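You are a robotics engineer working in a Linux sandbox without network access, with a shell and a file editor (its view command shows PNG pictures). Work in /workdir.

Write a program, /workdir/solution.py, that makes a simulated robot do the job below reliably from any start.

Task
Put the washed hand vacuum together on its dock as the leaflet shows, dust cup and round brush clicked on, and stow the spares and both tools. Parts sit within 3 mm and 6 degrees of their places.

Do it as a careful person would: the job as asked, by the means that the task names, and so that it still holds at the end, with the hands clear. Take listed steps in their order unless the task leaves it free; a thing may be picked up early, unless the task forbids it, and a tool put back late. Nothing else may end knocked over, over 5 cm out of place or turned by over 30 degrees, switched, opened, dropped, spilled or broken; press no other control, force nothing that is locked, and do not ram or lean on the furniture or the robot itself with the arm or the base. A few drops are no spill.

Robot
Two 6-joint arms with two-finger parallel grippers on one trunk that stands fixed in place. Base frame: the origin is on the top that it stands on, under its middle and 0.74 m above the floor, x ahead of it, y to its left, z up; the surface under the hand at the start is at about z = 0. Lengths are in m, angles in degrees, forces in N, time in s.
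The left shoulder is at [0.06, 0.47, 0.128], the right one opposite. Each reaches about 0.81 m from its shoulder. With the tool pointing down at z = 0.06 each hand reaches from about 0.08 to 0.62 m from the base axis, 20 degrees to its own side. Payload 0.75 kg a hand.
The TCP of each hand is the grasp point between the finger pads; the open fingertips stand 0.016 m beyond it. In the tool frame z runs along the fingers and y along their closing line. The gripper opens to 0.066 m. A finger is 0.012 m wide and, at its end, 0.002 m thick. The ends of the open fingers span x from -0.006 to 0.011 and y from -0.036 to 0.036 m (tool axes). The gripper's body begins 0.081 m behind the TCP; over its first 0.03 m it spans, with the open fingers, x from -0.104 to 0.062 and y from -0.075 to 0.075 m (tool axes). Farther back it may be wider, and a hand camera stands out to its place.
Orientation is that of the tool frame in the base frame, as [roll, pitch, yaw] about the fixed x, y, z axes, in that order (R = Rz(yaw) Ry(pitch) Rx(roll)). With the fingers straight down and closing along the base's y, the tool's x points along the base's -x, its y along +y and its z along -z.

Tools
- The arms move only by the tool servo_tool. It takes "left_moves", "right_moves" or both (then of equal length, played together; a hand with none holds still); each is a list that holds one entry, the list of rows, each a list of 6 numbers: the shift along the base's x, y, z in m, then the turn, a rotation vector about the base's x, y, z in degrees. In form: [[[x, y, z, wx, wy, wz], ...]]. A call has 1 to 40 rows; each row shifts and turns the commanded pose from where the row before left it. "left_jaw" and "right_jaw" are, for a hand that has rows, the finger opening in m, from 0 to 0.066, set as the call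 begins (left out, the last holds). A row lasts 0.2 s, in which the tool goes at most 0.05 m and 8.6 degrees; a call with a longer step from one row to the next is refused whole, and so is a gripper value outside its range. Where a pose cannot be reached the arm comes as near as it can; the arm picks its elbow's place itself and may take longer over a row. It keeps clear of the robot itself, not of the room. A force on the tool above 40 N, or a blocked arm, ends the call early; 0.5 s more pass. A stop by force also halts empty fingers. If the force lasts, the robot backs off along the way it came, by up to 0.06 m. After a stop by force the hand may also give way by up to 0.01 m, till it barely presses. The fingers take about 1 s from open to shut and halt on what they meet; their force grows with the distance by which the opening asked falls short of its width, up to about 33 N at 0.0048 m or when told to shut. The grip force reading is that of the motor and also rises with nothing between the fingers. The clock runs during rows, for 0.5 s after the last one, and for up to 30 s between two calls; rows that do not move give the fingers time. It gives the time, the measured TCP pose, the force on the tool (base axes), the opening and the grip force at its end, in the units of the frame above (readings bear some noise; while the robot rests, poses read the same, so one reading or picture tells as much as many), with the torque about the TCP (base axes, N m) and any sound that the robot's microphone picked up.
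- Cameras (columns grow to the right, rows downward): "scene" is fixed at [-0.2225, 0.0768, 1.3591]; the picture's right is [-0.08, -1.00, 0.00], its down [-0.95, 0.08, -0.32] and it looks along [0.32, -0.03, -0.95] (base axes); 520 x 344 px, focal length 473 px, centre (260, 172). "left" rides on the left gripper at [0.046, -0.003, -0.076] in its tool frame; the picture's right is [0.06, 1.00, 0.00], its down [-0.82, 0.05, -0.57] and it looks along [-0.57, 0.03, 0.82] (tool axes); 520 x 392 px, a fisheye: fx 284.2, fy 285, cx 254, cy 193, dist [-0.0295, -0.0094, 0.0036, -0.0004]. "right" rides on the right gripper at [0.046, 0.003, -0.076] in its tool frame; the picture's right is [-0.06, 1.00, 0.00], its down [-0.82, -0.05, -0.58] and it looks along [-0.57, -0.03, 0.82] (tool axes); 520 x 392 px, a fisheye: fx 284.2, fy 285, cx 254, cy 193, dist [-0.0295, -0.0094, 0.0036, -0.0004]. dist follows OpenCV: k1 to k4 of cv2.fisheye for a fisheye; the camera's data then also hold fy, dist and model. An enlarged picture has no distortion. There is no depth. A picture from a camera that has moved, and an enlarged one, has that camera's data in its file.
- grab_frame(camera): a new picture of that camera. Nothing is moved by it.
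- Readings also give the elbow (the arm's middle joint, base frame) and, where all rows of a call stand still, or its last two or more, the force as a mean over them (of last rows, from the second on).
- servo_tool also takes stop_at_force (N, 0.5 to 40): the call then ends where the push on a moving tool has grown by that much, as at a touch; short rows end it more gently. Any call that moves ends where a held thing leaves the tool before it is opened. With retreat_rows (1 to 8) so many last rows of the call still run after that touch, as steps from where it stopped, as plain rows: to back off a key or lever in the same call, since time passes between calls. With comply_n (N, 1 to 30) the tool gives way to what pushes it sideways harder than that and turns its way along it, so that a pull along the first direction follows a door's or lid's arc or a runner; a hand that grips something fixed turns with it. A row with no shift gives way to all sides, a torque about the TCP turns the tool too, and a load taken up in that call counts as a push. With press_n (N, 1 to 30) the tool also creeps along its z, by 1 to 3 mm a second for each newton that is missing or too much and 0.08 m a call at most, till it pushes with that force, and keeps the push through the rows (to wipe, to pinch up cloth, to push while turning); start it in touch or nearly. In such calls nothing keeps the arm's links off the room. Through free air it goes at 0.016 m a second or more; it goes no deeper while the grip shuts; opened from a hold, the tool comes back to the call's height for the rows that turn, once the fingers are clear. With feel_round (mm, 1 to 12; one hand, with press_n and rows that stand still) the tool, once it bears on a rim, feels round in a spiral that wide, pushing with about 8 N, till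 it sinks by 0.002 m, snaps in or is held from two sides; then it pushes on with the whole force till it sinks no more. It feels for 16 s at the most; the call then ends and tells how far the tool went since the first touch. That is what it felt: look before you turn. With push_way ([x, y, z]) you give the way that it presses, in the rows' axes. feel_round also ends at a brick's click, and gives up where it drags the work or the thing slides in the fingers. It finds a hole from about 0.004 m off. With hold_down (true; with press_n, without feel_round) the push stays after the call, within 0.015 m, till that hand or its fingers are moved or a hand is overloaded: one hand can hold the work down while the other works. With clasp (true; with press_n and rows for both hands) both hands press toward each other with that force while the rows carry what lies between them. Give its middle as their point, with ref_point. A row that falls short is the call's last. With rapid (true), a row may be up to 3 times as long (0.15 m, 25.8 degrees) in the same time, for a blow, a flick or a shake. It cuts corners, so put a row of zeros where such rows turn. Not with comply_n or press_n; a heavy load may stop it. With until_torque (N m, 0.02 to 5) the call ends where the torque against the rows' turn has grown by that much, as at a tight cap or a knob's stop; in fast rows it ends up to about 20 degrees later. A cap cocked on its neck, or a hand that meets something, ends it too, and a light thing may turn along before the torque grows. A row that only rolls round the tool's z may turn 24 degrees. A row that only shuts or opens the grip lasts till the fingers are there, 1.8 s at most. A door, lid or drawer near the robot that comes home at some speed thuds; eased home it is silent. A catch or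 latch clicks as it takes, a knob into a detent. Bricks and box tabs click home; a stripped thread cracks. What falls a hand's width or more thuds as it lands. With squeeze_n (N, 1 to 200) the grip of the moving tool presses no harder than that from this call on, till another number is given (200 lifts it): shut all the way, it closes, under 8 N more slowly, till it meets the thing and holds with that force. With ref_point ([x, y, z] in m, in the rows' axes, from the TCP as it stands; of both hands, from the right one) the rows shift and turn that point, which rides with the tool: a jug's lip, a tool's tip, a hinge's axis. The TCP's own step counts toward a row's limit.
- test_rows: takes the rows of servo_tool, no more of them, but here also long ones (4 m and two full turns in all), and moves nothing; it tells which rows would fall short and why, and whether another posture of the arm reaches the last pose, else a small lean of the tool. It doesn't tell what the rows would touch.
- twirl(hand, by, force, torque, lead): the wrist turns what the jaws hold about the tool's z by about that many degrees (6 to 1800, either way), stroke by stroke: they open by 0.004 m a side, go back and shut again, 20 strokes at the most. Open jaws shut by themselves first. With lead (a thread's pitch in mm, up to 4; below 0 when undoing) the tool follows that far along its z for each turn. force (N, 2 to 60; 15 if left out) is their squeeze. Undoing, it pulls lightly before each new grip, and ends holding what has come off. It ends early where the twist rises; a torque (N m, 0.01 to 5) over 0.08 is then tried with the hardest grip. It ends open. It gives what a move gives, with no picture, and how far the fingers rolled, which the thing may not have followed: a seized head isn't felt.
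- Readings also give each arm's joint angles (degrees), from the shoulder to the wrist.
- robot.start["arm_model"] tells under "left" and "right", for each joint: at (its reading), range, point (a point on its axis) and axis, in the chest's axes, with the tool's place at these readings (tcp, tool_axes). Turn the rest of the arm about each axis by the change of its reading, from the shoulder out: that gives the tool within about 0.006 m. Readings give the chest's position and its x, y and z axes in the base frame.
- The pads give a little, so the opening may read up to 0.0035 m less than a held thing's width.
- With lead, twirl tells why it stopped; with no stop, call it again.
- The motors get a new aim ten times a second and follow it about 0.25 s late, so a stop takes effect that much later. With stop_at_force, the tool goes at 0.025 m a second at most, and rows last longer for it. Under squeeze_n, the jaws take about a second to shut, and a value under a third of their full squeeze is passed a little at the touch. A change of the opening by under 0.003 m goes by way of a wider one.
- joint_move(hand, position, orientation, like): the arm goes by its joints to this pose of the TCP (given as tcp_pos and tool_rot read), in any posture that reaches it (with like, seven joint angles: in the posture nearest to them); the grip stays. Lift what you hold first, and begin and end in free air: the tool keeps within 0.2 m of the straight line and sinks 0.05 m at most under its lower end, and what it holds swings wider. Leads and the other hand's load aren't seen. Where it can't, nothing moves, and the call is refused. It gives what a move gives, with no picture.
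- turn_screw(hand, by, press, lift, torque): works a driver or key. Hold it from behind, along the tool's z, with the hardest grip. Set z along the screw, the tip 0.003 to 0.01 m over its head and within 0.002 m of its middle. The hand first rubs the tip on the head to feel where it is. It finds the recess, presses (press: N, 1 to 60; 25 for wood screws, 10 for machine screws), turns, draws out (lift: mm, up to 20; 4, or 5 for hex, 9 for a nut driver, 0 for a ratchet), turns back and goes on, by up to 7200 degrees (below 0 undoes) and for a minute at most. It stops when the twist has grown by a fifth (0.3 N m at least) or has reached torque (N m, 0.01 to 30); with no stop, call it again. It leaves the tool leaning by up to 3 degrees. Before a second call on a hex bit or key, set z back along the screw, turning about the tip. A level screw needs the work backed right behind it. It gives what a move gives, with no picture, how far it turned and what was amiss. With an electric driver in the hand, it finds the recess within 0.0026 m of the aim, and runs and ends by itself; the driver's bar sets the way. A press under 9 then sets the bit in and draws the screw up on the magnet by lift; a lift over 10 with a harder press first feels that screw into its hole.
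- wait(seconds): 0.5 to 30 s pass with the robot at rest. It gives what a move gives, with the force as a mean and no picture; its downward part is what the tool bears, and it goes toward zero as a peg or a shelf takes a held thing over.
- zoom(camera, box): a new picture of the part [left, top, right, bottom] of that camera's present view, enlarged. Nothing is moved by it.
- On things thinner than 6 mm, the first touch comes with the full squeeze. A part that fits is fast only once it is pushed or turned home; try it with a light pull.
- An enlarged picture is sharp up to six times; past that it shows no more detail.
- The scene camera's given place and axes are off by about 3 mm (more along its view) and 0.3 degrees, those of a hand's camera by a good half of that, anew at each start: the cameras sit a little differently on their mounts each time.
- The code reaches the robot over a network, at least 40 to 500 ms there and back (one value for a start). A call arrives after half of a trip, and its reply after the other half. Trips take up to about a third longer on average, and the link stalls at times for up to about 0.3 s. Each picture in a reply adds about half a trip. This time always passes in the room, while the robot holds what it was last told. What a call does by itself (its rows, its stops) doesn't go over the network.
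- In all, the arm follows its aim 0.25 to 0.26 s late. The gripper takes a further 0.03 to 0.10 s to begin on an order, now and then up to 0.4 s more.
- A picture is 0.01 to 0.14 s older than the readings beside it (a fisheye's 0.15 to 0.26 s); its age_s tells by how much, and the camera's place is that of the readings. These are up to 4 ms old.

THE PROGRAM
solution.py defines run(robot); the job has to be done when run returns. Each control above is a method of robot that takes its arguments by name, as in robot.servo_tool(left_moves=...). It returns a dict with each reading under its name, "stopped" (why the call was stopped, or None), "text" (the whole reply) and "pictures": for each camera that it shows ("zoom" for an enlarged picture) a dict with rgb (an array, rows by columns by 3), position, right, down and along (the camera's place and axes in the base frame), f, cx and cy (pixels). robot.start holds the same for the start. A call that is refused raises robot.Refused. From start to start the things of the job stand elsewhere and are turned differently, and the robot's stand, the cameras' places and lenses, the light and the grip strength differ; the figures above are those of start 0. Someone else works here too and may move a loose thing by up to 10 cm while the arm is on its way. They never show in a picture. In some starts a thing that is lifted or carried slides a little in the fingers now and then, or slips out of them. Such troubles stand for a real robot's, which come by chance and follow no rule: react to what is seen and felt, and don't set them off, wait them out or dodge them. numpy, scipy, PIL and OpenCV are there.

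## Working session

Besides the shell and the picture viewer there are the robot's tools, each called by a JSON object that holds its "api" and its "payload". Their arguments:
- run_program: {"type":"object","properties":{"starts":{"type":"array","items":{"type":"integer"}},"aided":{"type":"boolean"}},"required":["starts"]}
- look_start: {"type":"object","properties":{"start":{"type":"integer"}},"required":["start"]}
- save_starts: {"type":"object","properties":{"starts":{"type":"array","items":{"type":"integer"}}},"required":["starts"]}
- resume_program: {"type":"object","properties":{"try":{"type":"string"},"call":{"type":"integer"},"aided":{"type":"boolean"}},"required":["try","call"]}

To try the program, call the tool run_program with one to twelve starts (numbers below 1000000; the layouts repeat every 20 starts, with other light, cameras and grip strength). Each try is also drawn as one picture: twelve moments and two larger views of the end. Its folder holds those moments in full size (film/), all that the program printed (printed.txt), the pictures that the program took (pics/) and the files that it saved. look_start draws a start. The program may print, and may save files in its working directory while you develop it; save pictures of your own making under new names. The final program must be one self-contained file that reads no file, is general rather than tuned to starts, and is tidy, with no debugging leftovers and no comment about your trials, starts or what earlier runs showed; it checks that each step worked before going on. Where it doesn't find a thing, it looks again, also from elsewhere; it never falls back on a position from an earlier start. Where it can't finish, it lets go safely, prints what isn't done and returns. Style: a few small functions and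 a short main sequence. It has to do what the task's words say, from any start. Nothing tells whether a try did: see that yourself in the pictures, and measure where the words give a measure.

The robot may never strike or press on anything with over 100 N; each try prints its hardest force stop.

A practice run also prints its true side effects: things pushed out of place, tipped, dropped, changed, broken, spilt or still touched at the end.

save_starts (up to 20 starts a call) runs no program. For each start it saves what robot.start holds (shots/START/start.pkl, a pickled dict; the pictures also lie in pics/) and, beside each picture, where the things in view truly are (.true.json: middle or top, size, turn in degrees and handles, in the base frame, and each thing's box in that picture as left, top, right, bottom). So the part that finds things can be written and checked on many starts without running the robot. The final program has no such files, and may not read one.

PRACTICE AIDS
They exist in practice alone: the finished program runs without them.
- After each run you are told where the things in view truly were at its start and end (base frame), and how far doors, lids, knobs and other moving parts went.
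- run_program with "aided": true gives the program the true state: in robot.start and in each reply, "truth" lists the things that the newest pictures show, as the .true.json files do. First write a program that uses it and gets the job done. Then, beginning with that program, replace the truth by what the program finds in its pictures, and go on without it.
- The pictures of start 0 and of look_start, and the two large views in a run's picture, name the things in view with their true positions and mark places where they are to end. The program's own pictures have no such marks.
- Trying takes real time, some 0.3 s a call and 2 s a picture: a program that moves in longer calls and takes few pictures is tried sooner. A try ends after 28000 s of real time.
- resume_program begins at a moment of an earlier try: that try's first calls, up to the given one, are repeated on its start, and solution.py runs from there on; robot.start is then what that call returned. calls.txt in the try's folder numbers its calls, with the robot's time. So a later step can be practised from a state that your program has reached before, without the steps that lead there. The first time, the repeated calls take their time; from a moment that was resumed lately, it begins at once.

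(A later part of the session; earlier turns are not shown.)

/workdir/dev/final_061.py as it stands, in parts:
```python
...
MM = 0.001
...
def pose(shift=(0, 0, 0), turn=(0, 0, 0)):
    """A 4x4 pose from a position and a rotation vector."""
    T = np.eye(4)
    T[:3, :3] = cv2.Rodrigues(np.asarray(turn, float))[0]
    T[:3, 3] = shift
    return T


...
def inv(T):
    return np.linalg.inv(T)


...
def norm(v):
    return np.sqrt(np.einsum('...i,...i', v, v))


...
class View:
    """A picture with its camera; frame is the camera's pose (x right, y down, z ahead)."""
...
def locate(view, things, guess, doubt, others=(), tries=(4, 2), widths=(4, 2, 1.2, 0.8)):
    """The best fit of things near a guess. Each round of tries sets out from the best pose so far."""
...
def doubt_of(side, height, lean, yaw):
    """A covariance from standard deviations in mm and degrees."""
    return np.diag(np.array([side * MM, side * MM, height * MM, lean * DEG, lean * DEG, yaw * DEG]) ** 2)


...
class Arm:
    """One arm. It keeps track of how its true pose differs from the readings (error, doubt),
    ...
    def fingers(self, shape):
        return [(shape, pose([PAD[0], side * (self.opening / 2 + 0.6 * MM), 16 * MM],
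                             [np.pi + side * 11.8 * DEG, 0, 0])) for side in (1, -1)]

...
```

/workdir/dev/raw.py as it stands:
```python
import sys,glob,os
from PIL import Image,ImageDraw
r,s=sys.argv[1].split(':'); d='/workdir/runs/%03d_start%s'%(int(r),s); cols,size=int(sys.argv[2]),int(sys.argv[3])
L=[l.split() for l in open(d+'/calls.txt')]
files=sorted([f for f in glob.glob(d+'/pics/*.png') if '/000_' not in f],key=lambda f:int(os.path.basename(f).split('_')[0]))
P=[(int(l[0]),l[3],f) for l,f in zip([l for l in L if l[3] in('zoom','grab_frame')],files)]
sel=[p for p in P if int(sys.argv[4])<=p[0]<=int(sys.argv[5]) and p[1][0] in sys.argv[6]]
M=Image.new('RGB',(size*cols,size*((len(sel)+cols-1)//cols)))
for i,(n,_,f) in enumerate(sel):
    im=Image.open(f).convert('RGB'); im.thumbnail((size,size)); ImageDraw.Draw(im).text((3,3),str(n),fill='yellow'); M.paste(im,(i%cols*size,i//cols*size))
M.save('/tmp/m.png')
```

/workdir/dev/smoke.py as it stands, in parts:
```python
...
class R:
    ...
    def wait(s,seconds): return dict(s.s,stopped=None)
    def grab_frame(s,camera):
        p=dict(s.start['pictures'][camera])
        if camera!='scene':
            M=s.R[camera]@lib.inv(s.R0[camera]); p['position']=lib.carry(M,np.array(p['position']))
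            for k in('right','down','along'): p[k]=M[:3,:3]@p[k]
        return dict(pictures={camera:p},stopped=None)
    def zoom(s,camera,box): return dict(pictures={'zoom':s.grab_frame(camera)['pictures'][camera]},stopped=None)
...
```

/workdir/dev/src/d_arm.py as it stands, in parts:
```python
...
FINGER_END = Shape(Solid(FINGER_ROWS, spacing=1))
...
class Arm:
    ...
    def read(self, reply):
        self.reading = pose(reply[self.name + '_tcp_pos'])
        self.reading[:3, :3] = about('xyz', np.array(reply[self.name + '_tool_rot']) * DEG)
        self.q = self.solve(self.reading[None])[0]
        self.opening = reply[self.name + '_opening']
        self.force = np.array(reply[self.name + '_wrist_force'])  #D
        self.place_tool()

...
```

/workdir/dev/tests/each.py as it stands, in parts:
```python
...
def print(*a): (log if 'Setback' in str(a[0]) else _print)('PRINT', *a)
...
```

View /tmp/m.png

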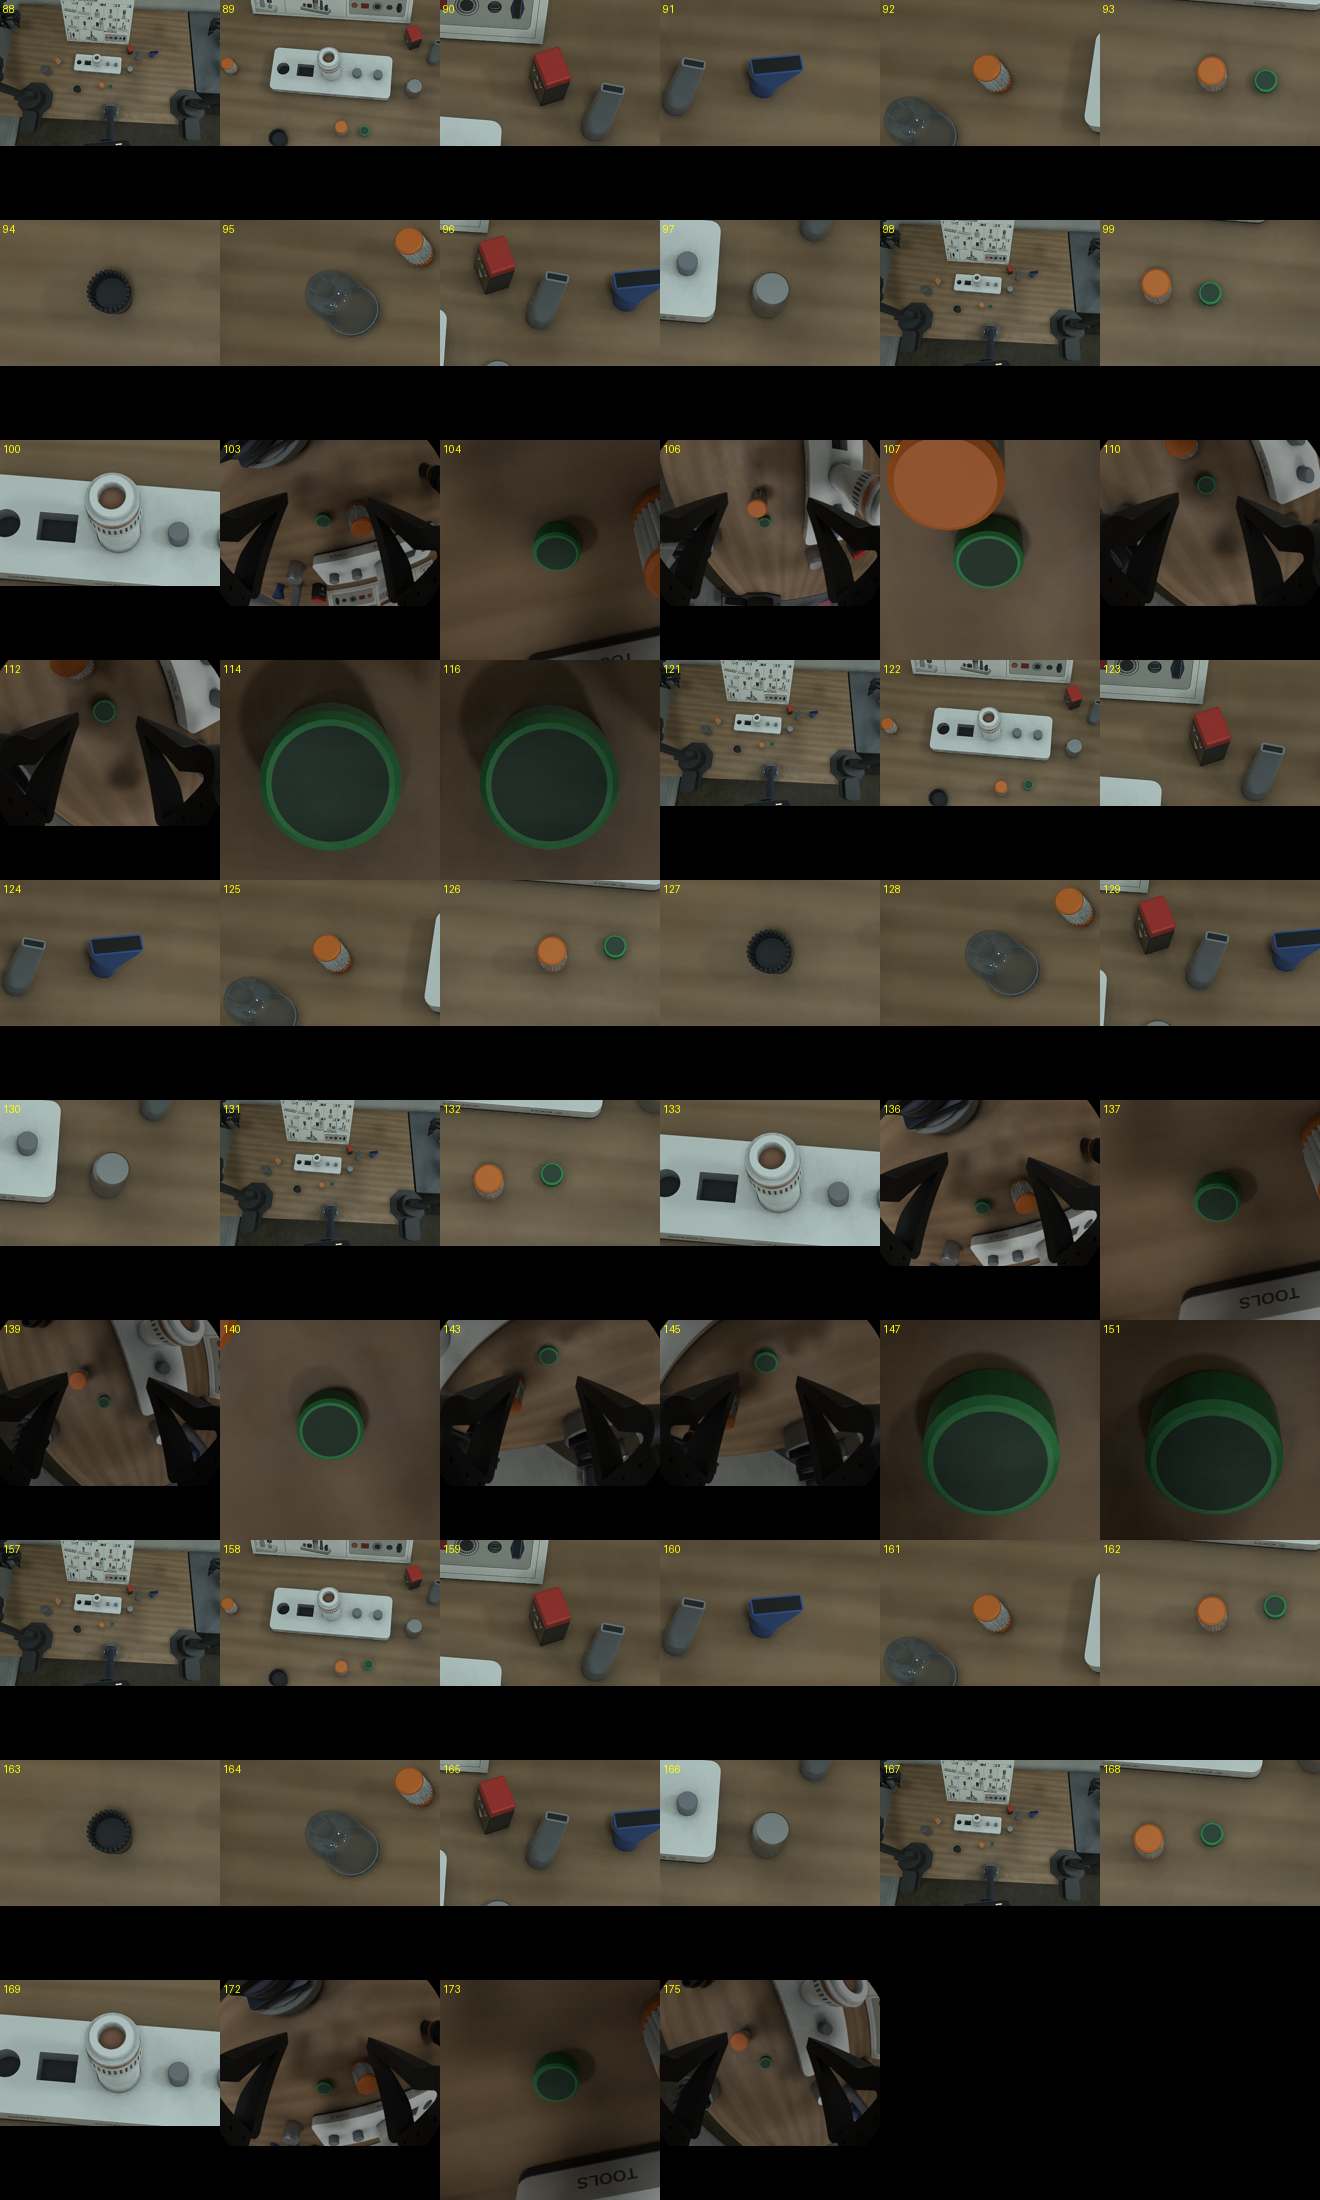

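```bash
cd /workdir/dev && cat > /workdir/solution.py <<'E'
def run(robot):
    s=robot.start
    print({k:v for k,v in s.items() if k.startswith('left_')})
    r=robot.grab_frame(camera='left'); print([t for t in r.get('truth',[]) if 'disc' in str(t)])
    robot.zoom(camera='left',box=[170,60,350,200])
    robot.zoom(camera='scene',box=[215,175,295,228])
    r=robot.wait(seconds=1.0); print(r['left_opening'],r['left_finger_force'])
    robot.grab_frame(camera='left')
E
grep -n "disc" src/*.py | head -50; grep -n "def set_jaw" -A22 src/*.py; grep -n "^PAD\|^TIP\|PAD\b" src/*.py | head -20
```

```text
src/b_shapes.py:164:    'disc': Shape(Solid([(0, 11, 'green'), (1.2, 12.4), (10.9, 12.4), (12.1, 11.2)], [(0, (12.3, 10.15, 'felt'))])),
src/e_plan.py:14:STOCK = ['dock', 'leaflet', 'motor', 'battery', 'upholstery', 'filter', 'filter', 'disc', 'brush', 'cup',
src/e_plan.py:261:    'disc': [(25, 15.5, None, 0)],
src/e_plan.py:270:LYING_GRIPS = {**GRIPS, 'motor': [(45, 58, None, 0)], 'disc': [(25, 12, None, 0)],
src/f_survey.py:160:            if thing.kind == 'disc':
src/g_skill.py:273:    loose = next((below for below in world.under(goal)[-1:] if below.kind == 'disc'), None)
src/g_skill.py:305:    """Sweep the shut fingertips over a disc that has tipped in its well, so that it lies flat."""
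src/h_main.py:10:    Step('scent disc', 'disc', ['motor'], 0, 117, [141], drop=20),
src/h_main.py:66:    elif part.kind == 'disc' and norm(part.middle - world.goal(step)[:3, 3]) < 20 * MM:
src/d_arm.py:298:    def set_jaw(self, opening):
src/d_arm.py-299-        for _ in range(3 if opening else 1):
src/d_arm.py-300-            if abs(self.opening - min(opening, OPEN)) > 2 * MM:
src/d_arm.py-301-                self.send(np.zeros((1, 6)), **self.jaw(opening))
src/d_arm.py-302-
src/d_arm.py-303-
src/d_arm.py-304-def rows_through(poses):
src/d_arm.py-305-    """Servo rows that lead through poses."""
src/d_arm.py-306-    rows = []
src/d_arm.py-307-    for A, B in zip(poses, poses[1:]):
src/d_arm.py-308-        row = step_between(A, B) / [1, 1, 1, DEG, DEG, DEG]
src/d_arm.py-309-        count = int(max(norm(row[:3]) / 0.049, norm(row[3:]) / 8.5)) + 1
src/d_arm.py-310-        rows += [row / count] * count
src/d_arm.py-311-    return np.array(rows)
src/d_arm.py-312-
src/d_arm.py:6:PAD = np.array([2.5, 0, 8]) * MM
src/d_arm.py:107:        return [(shape, pose([PAD[0], side * (self.opening / 2 + 0.6 * MM), 16 * MM],
src/d_arm.py:279:    def settle(self, T, within, tries=3, point=PAD):
src/e_plan.py:279:            @ pose(-PAD))
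src/g_skill.py:46:    part, pad, axes = arm.load, arm.tool @ pose(PAD), np.kron(np.eye(2), arm.tool[:3, :3])
```

{"api": "resume_program", "payload": {"try": "062_start357", "call": 118, "aided": true}}

```text
start 357: the program ran to its end; ended at 190 s after 5 calls; force stops 0; side effects: vac disc is still touched; picture: runs/063_start357/film.png
truly, at the start (base frame, m): charging dock middle [0.3, 0.096, 0.026], turned -92.0 degrees; motor unit middle [0.408, 0.128, 0.067], turned 81.0 degrees; scent disc middle [0.161, 0.007, 0.006], turned 118.0 degrees; pleated filter middle [0.304, 0.352, 0.028], turned 58.0 degrees; mesh guard middle [0.269, -0.111, 0.026], turned 117.0 degrees; spare battery middle [0.405, -0.107, 0.031], turned -158.0 degrees; pleated filter middle [0.16, 0.063, 0.028], turned 123.0 degrees; crevice tool middle [0.358, -0.162, 0.058], turned 81.0 degrees; upholstery tool middle [0.384, -0.261, 0.03], turned -171.0 degrees; dust cup middle [0.237, 0.419, 0.053], turned 172.0 degrees; round dusting brush middle [0.127, 0.209, 0.028], turned -112.0 degrees; leaflet middle [0.557, 0.107, 0.133], turned -91.0 degrees
truly, at the end (base frame, m): charging dock middle [0.301, 0.096, 0.026], turned -92.0 degrees; motor unit middle [0.3, 0.095, 0.075], turned 68.0 degrees; scent disc middle [0.177, -0.003, 0.006], turned 117.0 degrees; pleated filter middle [0.304, 0.352, 0.028], turned 58.0 degrees; mesh guard middle [0.269, -0.111, 0.026], turned 117.0 degrees; spare battery middle [0.405, -0.107, 0.031], turned -158.0 degrees; pleated filter middle [0.16, 0.063, 0.028], turned 123.0 degrees; crevice tool middle [0.358, -0.162, 0.058], turned 81.0 degrees; upholstery tool middle [0.384, -0.261, 0.03], turned -171.0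 degrees; dust cup middle [0.237, 0.419, 0.053], turned 172.0 degrees; round dusting brush middle [0.127, 0.209, 0.028], turned -112.0 degrees; leaflet middle [0.557, 0.107, 0.133], turned -91.0 degrees
{'left_tcp_pos': [0.1631, 0.0105, 0.0284], 'left_tool_rot': [-179.5, -10.4, 64.7], 'left_wrist_force': [-1.0, 2.8, 3.5], 'left_mean force': [-0.65, -0.2, 5.95], 'left_wrist_torque': [-0.19, -0.07, 0.0], 'left_opening': 0.0464, 'left_finger_force': 0.1, 'left_joint angles': [79.7, 35.5, 0.0, 76.5, -5.8, 76.8, -33.8], 'left_elbow': [0.1001, 0.2511, 0.338]}
[{'name': 'scent disc', 'centre': [0.176, -0.003, 0.006], 'size': [0.025, 0.025, 0.012], 'yaw': 117.0, 'tilt': 0, 'foot_top_z': [0.0, 0.012]}]
0.0464 0.0
```

```bash
cd /workdir/dev && cp final_061.py /workdir/solution.py; ls ../runs/063_start357/pics | tail -14; python3 - <<'E'
import glob
from PIL import Image
f=sorted(glob.glob('/workdir/runs/063_start357/pics/*.png'))[-4:]
M=Image.new('RGB',(1040,800))
for i,x in enumerate(f): M.paste(Image.open(x),(i%2*520,i//2*400))
M.save('/tmp/m.png')
E
sed -n 250,345p src/e_plan.py; sed -n 60,297p src/d_arm.py
```

```text
145_left.json
145_left.png
146_zoom.json
146_zoom.png
147_zoom.json
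147_zoom.png
150_left.json
150_left.png
    if best[1] is None:
        raise Trouble('there is no place to look from')
    log('viewpoint', options[best[1]], best[0], cost[best[1]])  #D
    return poses[best[1]]


# ---------------------------------------------------------------- grips

# For each part: (width, height of the pads, turn of the closing line or None for any, best tilt).
GRIPS = {
    'motor': [(54, 106, None, 10)],
    'disc': [(25, 15.5, None, 0)],
    'filter': [(30, 45, None, 20)],
    'guard': [(39, 39, None, 20)],
    'cup': [(22, 97, None, 10)],
    'brush': [(43, 45, None, 30)],
    'battery': [(30, 50, 0, 25), (40, 50, 90, 25)],
    'crevice': [(11, 95, 0, 20), (25, 95, 90, 20)],
    'upholstery': [(20, 52, 90, 20), (56, 55, 0, 20)],
}
LYING_GRIPS = {**GRIPS, 'motor': [(45, 58, None, 0)], 'disc': [(25, 12, None, 0)],
               'crevice': [(13, 65, 0, 0), (26, 65, 90, 0), (31, 20, None, 0)]}
PRESSING_GRIPS = {**GRIPS, 'cup': [(54, 50, None, 45), (54, 64, None, 45)]}
Hold = namedtuple('Hold', 'cost arm width opening pose')


def grip_pose(height, heading, tilt, roll=0):
    """The tool's pose on a part: the pads on its axis, the fingers leaning toward the heading."""
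    return (pose(UP * height * MM) @ turned(heading) @ pose(turn=[0, np.pi - tilt * DEG, 0]) @ turned(roll)
            @ pose(-PAD))


def headings(turn):
    return range(0, 360, 15) if turn is None else (turn, turn + 180)


def backed_off(T, by=60 * MM):
    return moved(T, by * unit(UP - T[:3, 2]))


def pose_costs(world, arm, poses, opening, rise, but):
    """How awkward it is to work at each pose, to come down to it by rise and to back off from it."""
    costs = np.full(len(poses), np.inf)
    chosen = np.flatnonzero([T[2, 2] < -0.3 and abs(T[2, 1]) < 0.26 for T in poses])
    if not len(chosen):
        return costs
    q = arm.joints_for([S for T in np.array(poses)[chosen]
                        for S in (T, moved(T, UP * rise / 2), moved(T, UP * rise), backed_off(T))])
    leeway, q = arm.leeway(q).reshape(-1, 4).min(axis=1) / DEG, q.reshape(-1, 4, 6)
    usable = (leeway > 8) & (np.ptp(q, axis=1).max(axis=1) < 1)
    if not usable.any():
        return costs
    chosen, leeway, q = chosen[usable], leeway[usable], q[usable]
    gaps = world.room(arm, np.vstack(q), gripper_balls(min(opening, OPEN)), but).reshape(len(q), 4, -1).min(axis=1) / MM
    clear = gaps.min(axis=1) > -2
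    gaps[:, :24] += np.repeat([20, 18, 15, 11, 7, 3], 4)
    room = gaps.min(axis=1)
    twist = (abs(q[:, 0, 3]) + abs(q[:, 0, 5]) / 2) / DEG
    fold = (q[:, 0, 2] + abs(q[:, 0, 5]) / 8) / DEG
    slant = np.array(poses)[chosen, 2, 1]
    cost = norm(np.c_[(25 - room).clip(0) / 8, (14 - room).clip(0) / 1.4, (35 - leeway).clip(0) / 14,
                      twist / 90, (fold - 142).clip(0) / 3, slant / 0.1]) ** 2
    costs[chosen] = np.where(clear & (room > 4), cost, np.inf)
    return costs + world.staleness(poses)


def holds(world, part, T, rise=40 * MM, grips=GRIPS):
    """For each arm, grip and tilt, the easiest hold on an upright part that has pose T."""
    found, below = [], [other for other in world.under(T) if other.middle[2] < T[2, 3] + part.shape.middle[2]]
    for arm, (width, height, turn, easy), tilt in product(world.arms, grips[part.kind], range(-30, 71, 10)):
        poses = [grip_pose(height, heading, tilt) for heading in headings(turn)]
        cost = pose_costs(world, arm, [T @ G for G in poses], (width + 18) * MM, rise, [part, *below])
        found.append(Hold(cost.min() + ((tilt - easy) / 28) ** 2, arm, width * MM, (width + 22) * MM,
                          poses[cost.argmin()]))
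    return found


def best_pair(takes, puts):
    """The cost of the easiest way from one pose of a part to another, and the hold at each."""
    take, put = min(zip(takes, puts), key=lambda pair: pair[0].cost + pair[1].cost)
    return take.cost + put.cost, take, put


def odd_grips(part):
    """Widths and tool poses for a part that rests in any way: near its top, near its foot, end to end."""
    shape, rows = part.shape, part.shape.solids[0].rows / MM
    length, turns = shape.height / MM, [None] if shape.round else [0, 90]
    for (width, height, turn, _), tilt in product(LYING_GRIPS[part.kind], range(0, 131, 10)):
        if tilt > 45 or length - height < 60:
            yield width, [grip_pose(height, heading, tilt) for heading in headings(turn)]
    for turn, tilt in product(turns, range(90, 181, 15)):
        height = min(14, length / 2)
        width = 2 * np.interp(height, rows[:, 0], rows[:, 1 if turn else 2])
        yield width, [grip_pose(height, heading, tilt) for heading in headings(turn)]
    if length < 63:
        yield length, [grip_pose(length / 2, heading, 90, roll) for heading in headings(None) for roll in (90, 270)]
    upper, fore, hand = np.sin(np.cumsum(q[[1, 2, 4]]))
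    weight = np.array([0, 0.6 * upper + 0.4 * fore + 0.1 * hand, fore + 0.25 * hand, 0, hand, 0])
    return (weight * [0, 1.8, 0.35, 0, 0.3, 0] * DEG,
            (abs(weight) * [0, 0.95, 0, 0, 0, 0] + [0.16, 0.45, 0.45, 0.1, 0.17, 0.15]) * DEG)


class Arm:
    """One arm. It keeps track of how its true pose differs from the readings (error, doubt),
    of the joint angles that its motors are told (aim) and of how far they fall short (trim).
    It is adrift while the aim is only roughly known, as after a move that was cut short."""

    def __init__(self, robot, name, team):
        self.robot, self.name, self.team = robot, name, team
        model = robot.start['arm_model'][name]
        joints = np.array([*model['point'][1:6:2], model['tcp']])
        self.shoulder = joints[0] + robot.start['chest position']
        self.lengths = norm(np.diff(joints, axis=0))
        self.error, self.doubt = ERROR_MEAN, ERROR_DOUBT.copy()
        self.load = self.grip = self.first_grip = self.held_width = None
        self.clicked, self.adrift, self.free_height, self.sounds = False, False, 0, ''
        self.read(robot.start)
        self.aim, self.trim = self.q - give(self.q)[0] / 2, np.array([0, 0.4, 0, 0, 0, 0]) * DEG
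        zero = (self.q - np.delete(model['at'], 2) * DEG) * [0, 1, 1, 0, 0, 0]
        self.low, self.high = np.delete(model['range'], 2, axis=0).T * DEG + zero
        self.low[[2, 4]] = 12 * DEG, 6 * DEG
        self.lens = View(robot.start['pictures'][name])
        self.mount = self.find_mount(self.lens)
        self.lens.frame = self.mount @ inv(self.reading) @ self.lens.frame

    def read(self, reply):
        self.reading = pose(reply[self.name + '_tcp_pos'])
        self.reading[:3, :3] = about('xyz', np.array(reply[self.name + '_tool_rot']) * DEG)
        self.q = self.solve(self.reading[None])[0]
        self.opening = reply[self.name + '_opening']
        self.force = np.array(reply[self.name + '_wrist_force'])  #D
        self.place_tool()

    def place_tool(self):
        self.tool = self.posture(self.q[None])[0][0]
        if self.load:
            self.load.T = self.tool @ self.grip

    @property
    def other(self):
        return self.team[self is self.team[0]]

    def fingers(self, shape):
        return [(shape, pose([PAD[0], side * (self.opening / 2 + 0.6 * MM), 16 * MM],
                             [np.pi + side * 11.8 * DEG, 0, 0])) for side in (1, -1)]

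    def find_mount(self, view):
        """How far the camera sits off its given place on the tool, from where it sees the fingers."""
        fit = locate(view, self.fingers(FINGER_END), self.reading, doubt_of(2, 2, 0.15, 0.15), tries=[2])
        return inv(fit.T) @ self.reading if fit.score > 0.35 else np.eye(4)

    def look(self, at=None):
        """A picture from the hand; if points are given, one that is enlarged to show them."""
        view = snap(self.robot, self.name, None if at is None else self.lens.box(carry(inv(self.tool), at)))
        view.frame = self.tool @ self.mount @ inv(self.reading) @ view.frame
        view.blockers = [(shape, inv(view.frame) @ self.tool @ place) for shape, place in self.fingers(FINGER)]
        view.balls = self.other.body()
        return view

    def rates(self, T):
        """How a pose that rides on the tool changes with each of the arm's errors."""
        poses = self.posture(self.q + 1e-5 * np.eye(6))[0]
        joints = np.array([step_between(self.tool, S) for S in poses]).T / 1e-5
        return lever((T - self.tool)[:3, 3]) @ np.c_[joints, np.eye(6, 3), np.eye(6)]

    def doubt_at(self, T):
        return self.rates(T) @ self.doubt @ self.rates(T).T

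    def loosen(self, T, doubt):
        self.doubt[9:, 9:] += doubt_moved(doubt, (self.tool - T)[:3, 3])

    def correct(self, seeming, true, doubt):
        """Take in that what seemed to this arm to have one pose truly has another, within a doubt."""
        before, tool = self.doubt_at(true), true @ inv(seeming) @ self.tool
        gain = self.doubt @ self.rates(true).T @ inv(before)
        self.doubt = self.doubt - gain @ (before - doubt) @ gain.T
        self.error = self.error + gain @ step_between(seeming, true)
        self.place_tool()
        self.error[REST] += step_between(self.tool, tool)
        self.place_tool()

    def solve(self, poses):
        """Joint angles for read poses; a pose out of reach gets a straight elbow."""
        upper, fore, hand = self.lengths
        wrist = poses[:, :3, 3] - hand * poses[:, :3, 2] - self.shoulder
        waist = np.arctan2(wrist[:, 1], wrist[:, 0])
        elbow = np.arccos(np.clip((norm(wrist) ** 2 - upper ** 2 - fore ** 2) / (2 * upper * fore), -1, 1))
        lift = (np.arctan2(norm(wrist[:, :2]), wrist[:, 2])
                - np.arctan2(fore * np.sin(elbow), upper + fore * np.cos(elbow)))
        M = about('ZY', np.c_[waist, lift + elbow]).transpose(0, 2, 1) @ poses[:, :3, :3]
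        return np.c_[waist, lift, elbow, np.arctan2(M[:, 1, 2], M[:, 0, 2]),
                     np.arccos(M[:, 2, 2].clip(-1, 1)), np.arctan2(M[:, 2, 1], -M[:, 2, 0])]

    def joints_for(self, poses):
        """Joint readings for true poses."""
        poses = np.array(poses)
        poses[:, :3, :3] = pose(turn=-self.error[12:])[:3, :3] @ poses[:, :3, :3]
        poses[:, :3, 3] -= self.error[6:9] + self.error[9:12]
        return self.solve(poses) - self.error[:6]

    def forward(self, q):
        """Read poses, elbows and wrists for rows of joint angles."""
        upper, fore, hand = self.lengths
        elbow = self.shoulder + upper * about('ZY', q[:, :2])[:, :, 2]
        forearm = about('ZY', np.c_[q[:, 0], q[:, 1] + q[:, 2]])
        wrist = elbow + fore * forearm[:, :, 2]
        poses = np.tile(np.eye(4), (len(q), 1, 1))
        poses[:, :3, :3] = forearm @ about('ZYZ', q[:, 3:])
        poses[:, :3, 3] = wrist + hand * poses[:, :3, 2]
        return poses, elbow, wrist

    def posture(self, q):
        """True poses, elbows and wrists for rows of joint readings."""
        poses, elbow, wrist = self.forward(q + self.error[:6])
        shift = self.error[6:9] + self.error[9:12]
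        poses[:, :3, :3] = pose(turn=self.error[12:])[:3, :3] @ poses[:, :3, :3]
        poses[:, :3, 3] += shift
        return poses, elbow + shift, wrist + shift

    def leeway(self, q):
        return np.minimum(q - self.low, self.high - q).min(axis=1)

    def balls(self, q, hand):
        """For rows of joint angles, the balls of the hand given and those that fill the forearm."""
        poses, elbow, wrist = self.posture(q)
        centres = np.hstack([hand[:, :3] @ poses[:, :3, :3].transpose(0, 2, 1) + poses[:, None, :3, 3],
                             wrist[:, None] + np.linspace(0.1, 1, 8)[:, None] * (elbow - wrist)[:, None]])
        radii = np.r_[hand[:, 3], [0.04] * 3, [0.058] * 3, [0.07] * 2]
        return np.dstack([centres, np.tile(radii, (len(q), 1))])

    def body(self):
        """Balls that fill the whole arm as it stands."""
        upper = about('ZY', self.q[:2] - [0, 11.3 * DEG])[:, 2] * np.linspace(0.02, 0.3, 15)[:, None]
        return np.vstack([self.balls(self.q[None], gripper_balls(self.opening))[0],
                          np.c_[self.shoulder + upper, [0.05] * 3 + [0.037] * 9 + [0.052] * 3]])

    def send(self, rows, **options):
        """One call of the servo."""
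        before = self.q
        reply = self.robot.servo_tool(**{self.name + '_moves': [np.round(rows, 6).tolist()]}, **options)
        heard = str(reply.get('heard') or '')
        self.sounds += heard
        for arm in self.team:
            arm.read(reply)
            arm.clicked |= 'snap' in heard
        kept = np.exp(-abs(self.q - before).max() / (40 * DEG) * REST)
        self.error = self.error * kept
        self.doubt = self.doubt * np.outer(kept, kept) + ERROR_DOUBT * (1 - kept ** 2)
        self.place_tool()
        reply['short'] = bool(reply['stopped']) or 'out of reach' in reply['text']
        if reply['short']:
            self.aim, self.adrift = self.q - give(self.q)[0] + self.trim, True
        if self.load and (self.opening < 0.7 * self.held_width or 'left the tool' in str(reply['stopped'])):
            part = self.unload()
            self.set_jaw(self.held_width)
            raise Slip(f'the {part.kind} slipped out of the fingers', part)
        return reply

    def load_with(self, part):
        self.grip = self.first_grip = inv(self.tool) @ part.T
        self.load, self.held_width = part, self.opening

    def unload(self):
        part, self.load = self.load, None
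        return part

    def drive(self, aims, rest=1, **options):
        """Tell the motors a series of joint angles, then rest for some rows."""
        rows = np.vstack([rows_through(self.forward(np.array([self.aim, *aims]))[0]), np.zeros((rest, 6))])
        self.aim = aims[-1]
        for first in range(0, len(rows), 40):
            reply = self.send(rows[first:first + 40], **options)
            if reply['short']:
                break
        return reply

    def follow(self, path, pace=25 * MM, free=True, **options):
        """Go along a path of joint angles, leading each joint by what it gives.
        In free air, what is left over at the end sets the trim or the aim right."""
        path = np.vstack([self.q, path])
        size = np.maximum(norm(np.diff(self.forward(path)[0][:, :3, 3], axis=0)) / pace,
                          abs(np.diff(path, axis=0)).max(axis=1) / (8 * DEG))
        clock = np.r_[0, np.cumsum(size + 1e-9)]
        ticks = np.linspace(0, clock[-1], int(clock[-1]) + 2)
        path = np.array([np.interp(ticks, clock, joint) for joint in path.T]).T
        sag, band = give(self.q)
        side, aims = np.clip((self.aim - self.trim + sag - self.q) / band, -0.8, 0.8), []
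        for before, q in zip(path, path[1:]):
            sag, band = give(q)
            side = np.clip(side + (q - before) / (0.05 * band + 0.04 * DEG), -1, 1)
            aims.append(q - sag + band * side + self.trim)
        reply = self.drive(aims, 3 if pace > 10 * MM else 1, **options)
        miss = path[-1] - self.q
        if free and reply['short'] and abs(miss).max() > DEG:
            raise Trouble('the arm fell short of its goal')
        if free and not reply['short'] and reply[self.name + '_wrist_force'][2] < TOUCH_FORCE:
            if self.adrift or abs(miss).max() > 2 * DEG:
                self.aim, self.adrift = self.aim - miss, False
            else:
                self.trim = np.clip(self.trim + 0.3 * miss / max(1, abs(miss).max() / DEG), -3 * DEG, 3 * DEG)
            log('follow', len(aims), step_between(self.forward(path[-1:])[0][0], self.reading) / [MM, MM, MM, DEG, DEG, DEG], self.trim / DEG, side[1:3])  #D
        return reply

    def line(self, start, end):
        """Joint angles along the straight way between two true poses."""
        step = step_between(start, end)
        count = int(max(norm(step[:3]) / (8 * MM), norm(step[3:]) / (4 * DEG))) + 1
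        return self.joints_for([moved(start, step * (i + 1) / count) for i in range(count)])

    def go(self, T, pace=15 * MM, **options):
        path = self.line(self.tool, T)
        if self.leeway(path)[-1] < -5 * DEG or abs(np.diff([self.q, *path], axis=0)).max() > 1:
            raise Trouble('the pose is out of reach')
        return self.follow(path, pace, **options)

    def settle(self, T, within, tries=3, point=PAD):
        """Go to T till a point of the tool is within (sideways, up or down) of its place."""
        for _ in range(tries):
            miss = carry(T, point) - carry(self.tool, point)
            turn = norm(step_between(self.tool, T)[3:])
            if norm(miss[:2]) < within[0] and abs(miss[2]) < within[1] and turn < DEG:
                return
            self.go(T)

    def retreat(self):
        """Back off from work that has failed: straight up with a part, else up and away."""
        way = UP if self.load else unit(UP - self.tool[:3, 2])
        rise, self.free_height = self.free_height - self.tool[2, 3], 0
        if rise > 12 * MM:
            self.go(moved(self.tool, way * rise / way[2]), 6 * MM)

    def jaw(self, opening):
        return {self.name + '_jaw': float(min(opening, OPEN))}
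```

View /tmp/m.png

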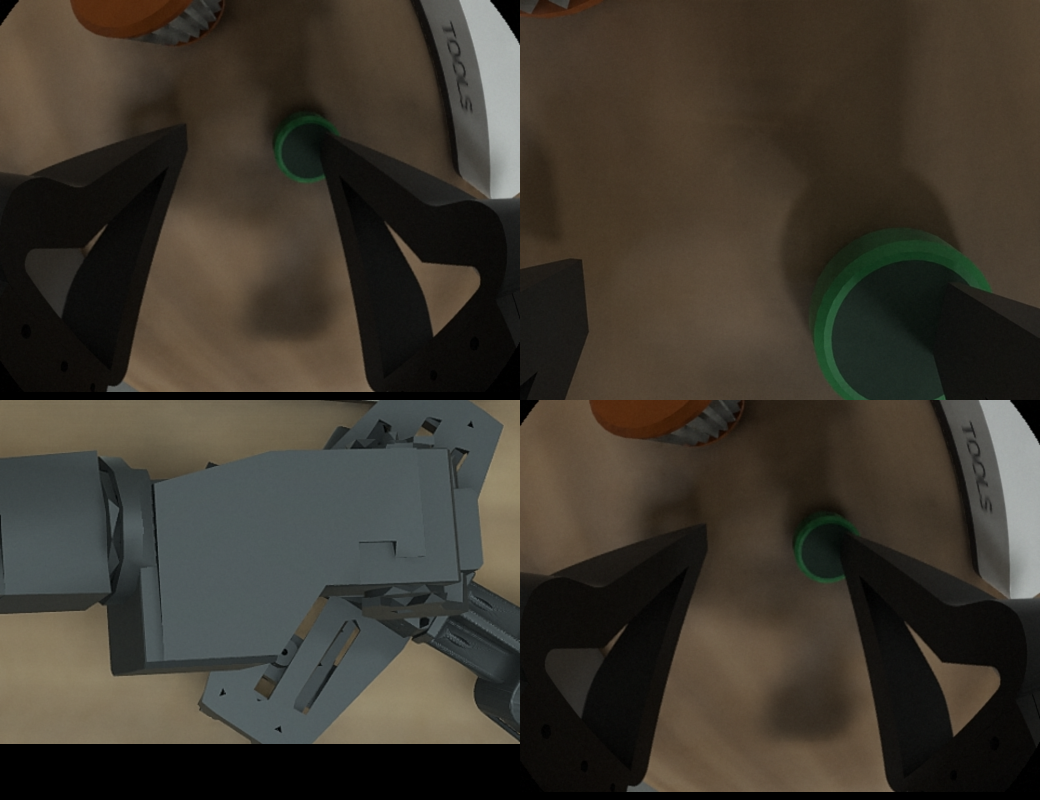

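{"api": "save_starts", "payload": {"starts": [357,350,359,354,340,341,342,343]}}

```text
shots/357: start.pkl, pics/000_scene.true.json, pics/000_right.true.json, pics/000_left.true.json
shots/350: start.pkl, pics/000_scene.true.json, pics/000_right.true.json, pics/000_left.true.json
shots/359: start.pkl, pics/000_scene.true.json, pics/000_right.true.json, pics/000_left.true.json
shots/354: start.pkl, pics/000_scene.true.json, pics/000_right.true.json, pics/000_left.true.json
shots/340: start.pkl, pics/000_scene.true.json, pics/000_right.true.json, pics/000_left.true.json
shots/341: start.pkl, pics/000_scene.true.json, pics/000_right.true.json, pics/000_left.true.json
shots/342: start.pkl, pics/000_scene.true.json, pics/000_right.true.json, pics/000_left.true.json
shots/343: start.pkl, pics/000_scene.true.json, pics/000_right.true.json, pics/000_left.true.json
```

```bash
cd /workdir/dev && cat > mountchk.py <<'E'
import pickle,sys,glob,importlib.util,numpy as np,types
sp=importlib.util.spec_from_file_location('S','/workdir/dev/final_061.py'); S=importlib.util.module_from_spec(sp); sp.loader.exec_module(S)
np.set_printoptions(precision=2,suppress=True)
for s in sys.argv[1:]:
    st=pickle.load(open('/workdir/shots/%s/start.pkl'%s,'rb')); R=types.SimpleNamespace(start=st)
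    for n in('left','right'):
        a=S.Arm(R,n,[]); v=S.View(st['pictures'][n])
        fit=S.locate(v,a.fingers(S.FINGER_END),a.reading,S.doubt_of(2,2,.15,.15),tries=[2])
        p=st['pictures'][n]
        print(s,n,'score %.2f'%fit.score,a.mount[:3,3]*1000,np.sqrt(np.diag(fit.spread))[:3]*1000,p['f'],p.get('fy'))
E
python3 mountchk.py 357 350 359 354 340 341 342 343; ls ../shots | tr '\n' ' '; python3 raw.py 62:357 8 160 176 440 g
```

```text
357 left score 0.43 [-1.6   1.73 -1.6 ] [0.07 0.07 0.15] 284.2 285.0
357 right score 0.59 [ 0.    1.55 -0.38] [0.06 0.05 0.13] 284.2 285.0
350 left score 0.57 [ 2.01 -0.38 -3.12] [0.06 0.06 0.13] 284.2 285.0
350 right score 0.62 [-2.78  0.24  0.37] [0.05 0.05 0.1 ] 284.2 285.0
359 left score 0.55 [-2.    0.78  2.95] [0.05 0.05 0.14] 284.2 285.0
359 right score 0.61 [ 2.11  1.01 -1.07] [0.06 0.05 0.13] 284.2 285.0
354 left score 0.60 [-1.35 -0.29 -1.35] [0.05 0.05 0.11] 284.2 285.0
354 right score 0.63 [1.89 0.68 0.53] [0.05 0.05 0.11] 284.2 285.0
340 left score 0.62 [ 0.39 -0.62 -0.25] [0.05 0.05 0.1 ] 284.2 285.0
340 right score 0.62 [-0.92  0.88 -0.01] [0.05 0.05 0.1 ] 284.2 285.0
341 left score 0.60 [ 0.44  0.15 -4.97] [0.06 0.05 0.12] 284.2 285.0
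341 right score 0.55 [-1.96 -0.6  -0.18] [0.05 0.06 0.11] 284.2 285.0
342 left score 0.63 [-1.36  1.05 -1.4 ] [0.05 0.05 0.12] 284.2 285.0
342 right score 0.61 [0.58 1.38 0.35] [0.06 0.05 0.13] 284.2 285.0
343 left score 0.54 [ 0.89 -0.58  0.05] [0.06 0.06 0.11] 284.2 285.0
343 right score 0.56 [-1.2   1.06  0.13] [0.06 0.06 0.14] 284.2 285.0
0 1 10 11 12 13 14 15 154 158 16 17 174 18 19 2 20 205 21 22 228 23 24 25 26 27 28 3 30 31 32 33 34 340 341 342 343 35 350 354 357 359 36 37 38 39 4 49 5 54 55 6 7 8 9 
```

View /workdir/runs/062_start357/pics/000_left.png

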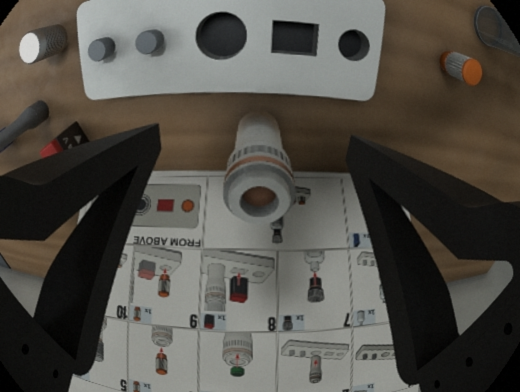

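```bash
cd /workdir/dev && grep -n "^def locate" -B2 -A62 src/c_*.py | sed -n 1,110p; cat > mountchk2.py <<'E'
import pickle,sys,glob,importlib.util,numpy as np,types,time
sp=importlib.util.spec_from_file_location('S','/workdir/dev/final_061.py'); S=importlib.util.module_from_spec(sp); sp.loader.exec_module(S)
np.set_printoptions(precision=2,suppress=True,linewidth=200)
for s in sys.argv[1:]:
    st=pickle.load(open('/workdir/shots/%s/start.pkl'%s,'rb')); R=types.SimpleNamespace(start=st)
    for n in('left','right'):
        a=S.Arm(R,n,[]); v=S.View(st['pictures'][n]); t=time.process_time()
        fits=[S.locate(v,a.fingers(S.FINGER_END),a.reading@S.pose(d*3e-3),S.doubt_of(2,2,.15,.15),tries=[2]) for d in np.vstack([np.zeros(3),np.eye(3),-np.eye(3)])]
        b=max(fits,key=lambda f:f.score); m=(S.inv(b.T)@a.reading)[:3,3]*1000; d=np.linalg.norm(m-a.mount[:3,3]*1000)
        if d>0.5 or fits[0].score<0.5: print(s,n,np.array([f.score for f in fits]),a.mount[:3,3]*1000,m,'%.1f mm'%d,'%.1fs'%(time.process_time()-t))
E
python3 mountchk2.py $(ls ../shots)
```

```text
168-
169-
170:def locate(view, things, guess, doubt, others=(), tries=(4, 2), widths=(4, 2, 1.2, 0.8)):
171-    """The best fit of things near a guess. Each round of tries sets out from the best pose so far."""
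172-    def merit(fit):
173-        off = step_between(guess, fit.T)
174-        return fit.score - 0.004 * off @ np.linalg.solve(doubt, off)
175-
176-    best = Fit(guess, -1, doubt, 0)
177-    for count in tries:
178-        starts = likely_starts(view, things, best.T, doubt, others, count)
179-        best = max(best, *(fit_edges(view, things, T, guess, doubt, others, widths) for T in starts), key=merit)
180-    return best
181-
182-
183-def doubt_of(side, height, lean, yaw):
184-    """A covariance from standard deviations in mm and degrees."""
185-    return np.diag(np.array([side * MM, side * MM, height * MM, lean * DEG, lean * DEG, yaw * DEG]) ** 2)
186-
357 left [0.43 0.56 0.43 0.43 0.43 0.55 0.56] [-1.6   1.73 -1.6 ] [-3.56  0.01  4.3 ] 6.4 mm 0.2s
```

{"api": "save_starts", "payload": {"starts": [900,901,902,903,904,905,906,907,908,909,910,911,912,913,914,915,916,917,918,919]}}

```text
shots/900: start.pkl, pics/000_scene.true.json, pics/000_right.true.json, pics/000_left.true.json
shots/901: start.pkl, pics/000_scene.true.json, pics/000_right.true.json, pics/000_left.true.json
shots/902: start.pkl, pics/000_scene.true.json, pics/000_right.true.json, pics/000_left.true.json
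shots/903: start.pkl, pics/000_scene.true.json, pics/000_right.true.json, pics/000_left.true.json
shots/904: start.pkl, pics/000_scene.true.json, pics/000_right.true.json, pics/000_left.true.json
shots/905: start.pkl, pics/000_scene.true.json, pics/000_right.true.json, pics/000_left.true.json
shots/906: start.pkl, pics/000_scene.true.json, pics/000_right.true.json, pics/000_left.true.json
shots/907: start.pkl, pics/000_scene.true.json, pics/000_right.true.json, pics/000_left.true.json
shots/908: start.pkl, pics/000_scene.true.json, pics/000_right.true.json, pics/000_left.true.json
shots/909: start.pkl, pics/000_scene.true.json, pics/000_right.true.json, pics/000_left.true.json
shots/910: start.pkl, pics/000_scene.true.json, pics/000_right.true.json, pics/000_left.true.json
shots/911: start.pkl, pics/000_scene.true.json, pics/000_right.true.json, pics/000_left.true.json
shots/912: start.pkl, pics/000_scene.true.json, pics/000_right.true.json, pics/000_left.true.json
shots/913: start.pkl, pics/000_scene.true.json, pics/000_right.true.json, pics/000_left.true.json
shots/914: start.pkl, pics/000_scene.true.json, pics/000_right.true.json, pics/000_left.true.json
shots/915: start.pkl, pics/000_scene.true.json, pics/000_right.true.json, pics/000_left.true.json
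shots/916: start.pkl, pics/000_scene.true.json, pics/000_right.true.json, pics/000_left.true.json
shots/917: start.pkl, pics/000_scene.true.json, pics/000_right.true.json, pics/000_left.true.json
shots/918: start.pkl, pics/000_scene.true.json, pics/000_right.true.json, pics/000_left.true.json
shots/919: start.pkl, pics/000_scene.true.json, pics/000_right.true.json, pics/000_left.true.json
```

{"api": "save_starts", "payload": {"starts": [920,921,922,923,924,925,926,927,928,929,930,931,932,933,934,935,936,937,938,939]}}

```text
shots/920: start.pkl, pics/000_scene.true.json, pics/000_right.true.json, pics/000_left.true.json
shots/921: start.pkl, pics/000_scene.true.json, pics/000_right.true.json, pics/000_left.true.json
shots/922: start.pkl, pics/000_scene.true.json, pics/000_right.true.json, pics/000_left.true.json
shots/923: start.pkl, pics/000_scene.true.json, pics/000_right.true.json, pics/000_left.true.json
shots/924: start.pkl, pics/000_scene.true.json, pics/000_right.true.json, pics/000_left.true.json
shots/925: start.pkl, pics/000_scene.true.json, pics/000_right.true.json, pics/000_left.true.json
shots/926: start.pkl, pics/000_scene.true.json, pics/000_right.true.json, pics/000_left.true.json
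shots/927: start.pkl, pics/000_scene.true.json, pics/000_right.true.json, pics/000_left.true.json
shots/928: start.pkl, pics/000_scene.true.json, pics/000_right.true.json, pics/000_left.true.json
shots/929: start.pkl, pics/000_scene.true.json, pics/000_right.true.json, pics/000_left.true.json
shots/930: start.pkl, pics/000_scene.true.json, pics/000_right.true.json, pics/000_left.true.json
shots/931: start.pkl, pics/000_scene.true.json, pics/000_right.true.json, pics/000_left.true.json
shots/932: start.pkl, pics/000_scene.true.json, pics/000_right.true.json, pics/000_left.true.json
shots/933: start.pkl, pics/000_scene.true.json, pics/000_right.true.json, pics/000_left.true.json
shots/934: start.pkl, pics/000_scene.true.json, pics/000_right.true.json, pics/000_left.true.json
shots/935: start.pkl, pics/000_scene.true.json, pics/000_right.true.json, pics/000_left.true.json
shots/936: start.pkl, pics/000_scene.true.json, pics/000_right.true.json, pics/000_left.true.json
shots/937: start.pkl, pics/000_scene.true.json, pics/000_right.true.json, pics/000_left.true.json
shots/938: start.pkl, pics/000_scene.true.json, pics/000_right.true.json, pics/000_left.true.json
shots/939: start.pkl, pics/000_scene.true.json, pics/000_right.true.json, pics/000_left.true.json
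```

```bash
cd /workdir/dev && python3 - <<'E'
p='src/d_arm.py'; s=open(p).read()
old="""        fit = locate(view, self.fingers(FINGER_END), self.reading, doubt_of(2, 2, 0.15, 0.15), tries=[2])
"""
new="""        guesses = [self.reading @ pose(shift) for shift in product((0, -3 * MM, 3 * MM), repeat=3)]
        fits = [locate(view, self.fingers(FINGER_END), T, doubt_of(2, 2, 0.15, 0.15), tries=[2]) for T in guesses]
        fit = max(fits, key=lambda fit: fit.score)
"""
assert s.count(old)==1; open(p,'w').write(s.replace(old,new))
E
python3 build.py final; cp ../solution.py final_064.py; diff final_061.py final_064.py; cat > mountchk3.py <<'E'
import pickle,sys,glob,importlib.util,numpy as np,types,time
def load(f):
    sp=importlib.util.spec_from_file_location(f,'/workdir/dev/%s.py'%f); S=importlib.util.module_from_spec(sp); sp.loader.exec_module(S); return S
A,B=load('final_061'),load('final_064')
np.set_printoptions(precision=2,suppress=True,linewidth=200); D=[];SC=[];MS=[]
for s in sys.argv[1:]:
    st=pickle.load(open('/workdir/shots/%s/start.pkl'%s,'rb')); R=types.SimpleNamespace(start=st)
    for n in('left','right'):
        a=A.Arm(R,n,[]); t=time.process_time(); b=B.Arm(R,n,[]); t=time.process_time()-t
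        v=B.View(st['pictures'][n]); sc=[B.locate(v,b.fingers(B.FINGER_END),b.reading@B.inv(x.mount),B.doubt_of(.1,.1,.05,.05),tries=[1]).score for x in(a,b)]
        d=np.linalg.norm(a.mount[:3,3]-b.mount[:3,3])*1000; D.append(d); SC.append(sc[1]); MS.append(b.mount[:3,3]*1000)
        if d>0.7 or sc[1]<0.47: print(s,n,np.array(sc),a.mount[:3,3]*1000,b.mount[:3,3]*1000,'%.1f mm'%d,'%.1fs'%t)
print(len(D),np.percentile(D,[50,90,99]),np.percentile(SC,[0,5,50]),np.mean(MS,0),np.std(MS,0))
E
python3 mountchk3.py $(ls ../shots)
```

```text
1897 lines
541c541,543
<         fit = locate(view, self.fingers(FINGER_END), self.reading, doubt_of(2, 2, 0.15, 0.15), tries=[2])
---
>         guesses = [self.reading @ pose(shift) for shift in product((0, -3 * MM, 3 * MM), repeat=3)]
>         fits = [locate(view, self.fingers(FINGER_END), T, doubt_of(2, 2, 0.15, 0.15), tries=[2]) for T in guesses]
>         fit = max(fits, key=lambda fit: fit.score)
357 left [0.44 0.57] [-1.6   1.73 -1.6 ] [-3.56  0.01  4.29] 6.4 mm 0.9s
930 right [0.46 0.61] [-3.26 -2.35 -0.82] [-5.16 -0.6   5.04] 6.4 mm 0.9s
190 [0.04 0.12 1.08] [0.54 0.56 0.61] [-0.58  0.1   0.35] [1.53 1.03 1.69]
```

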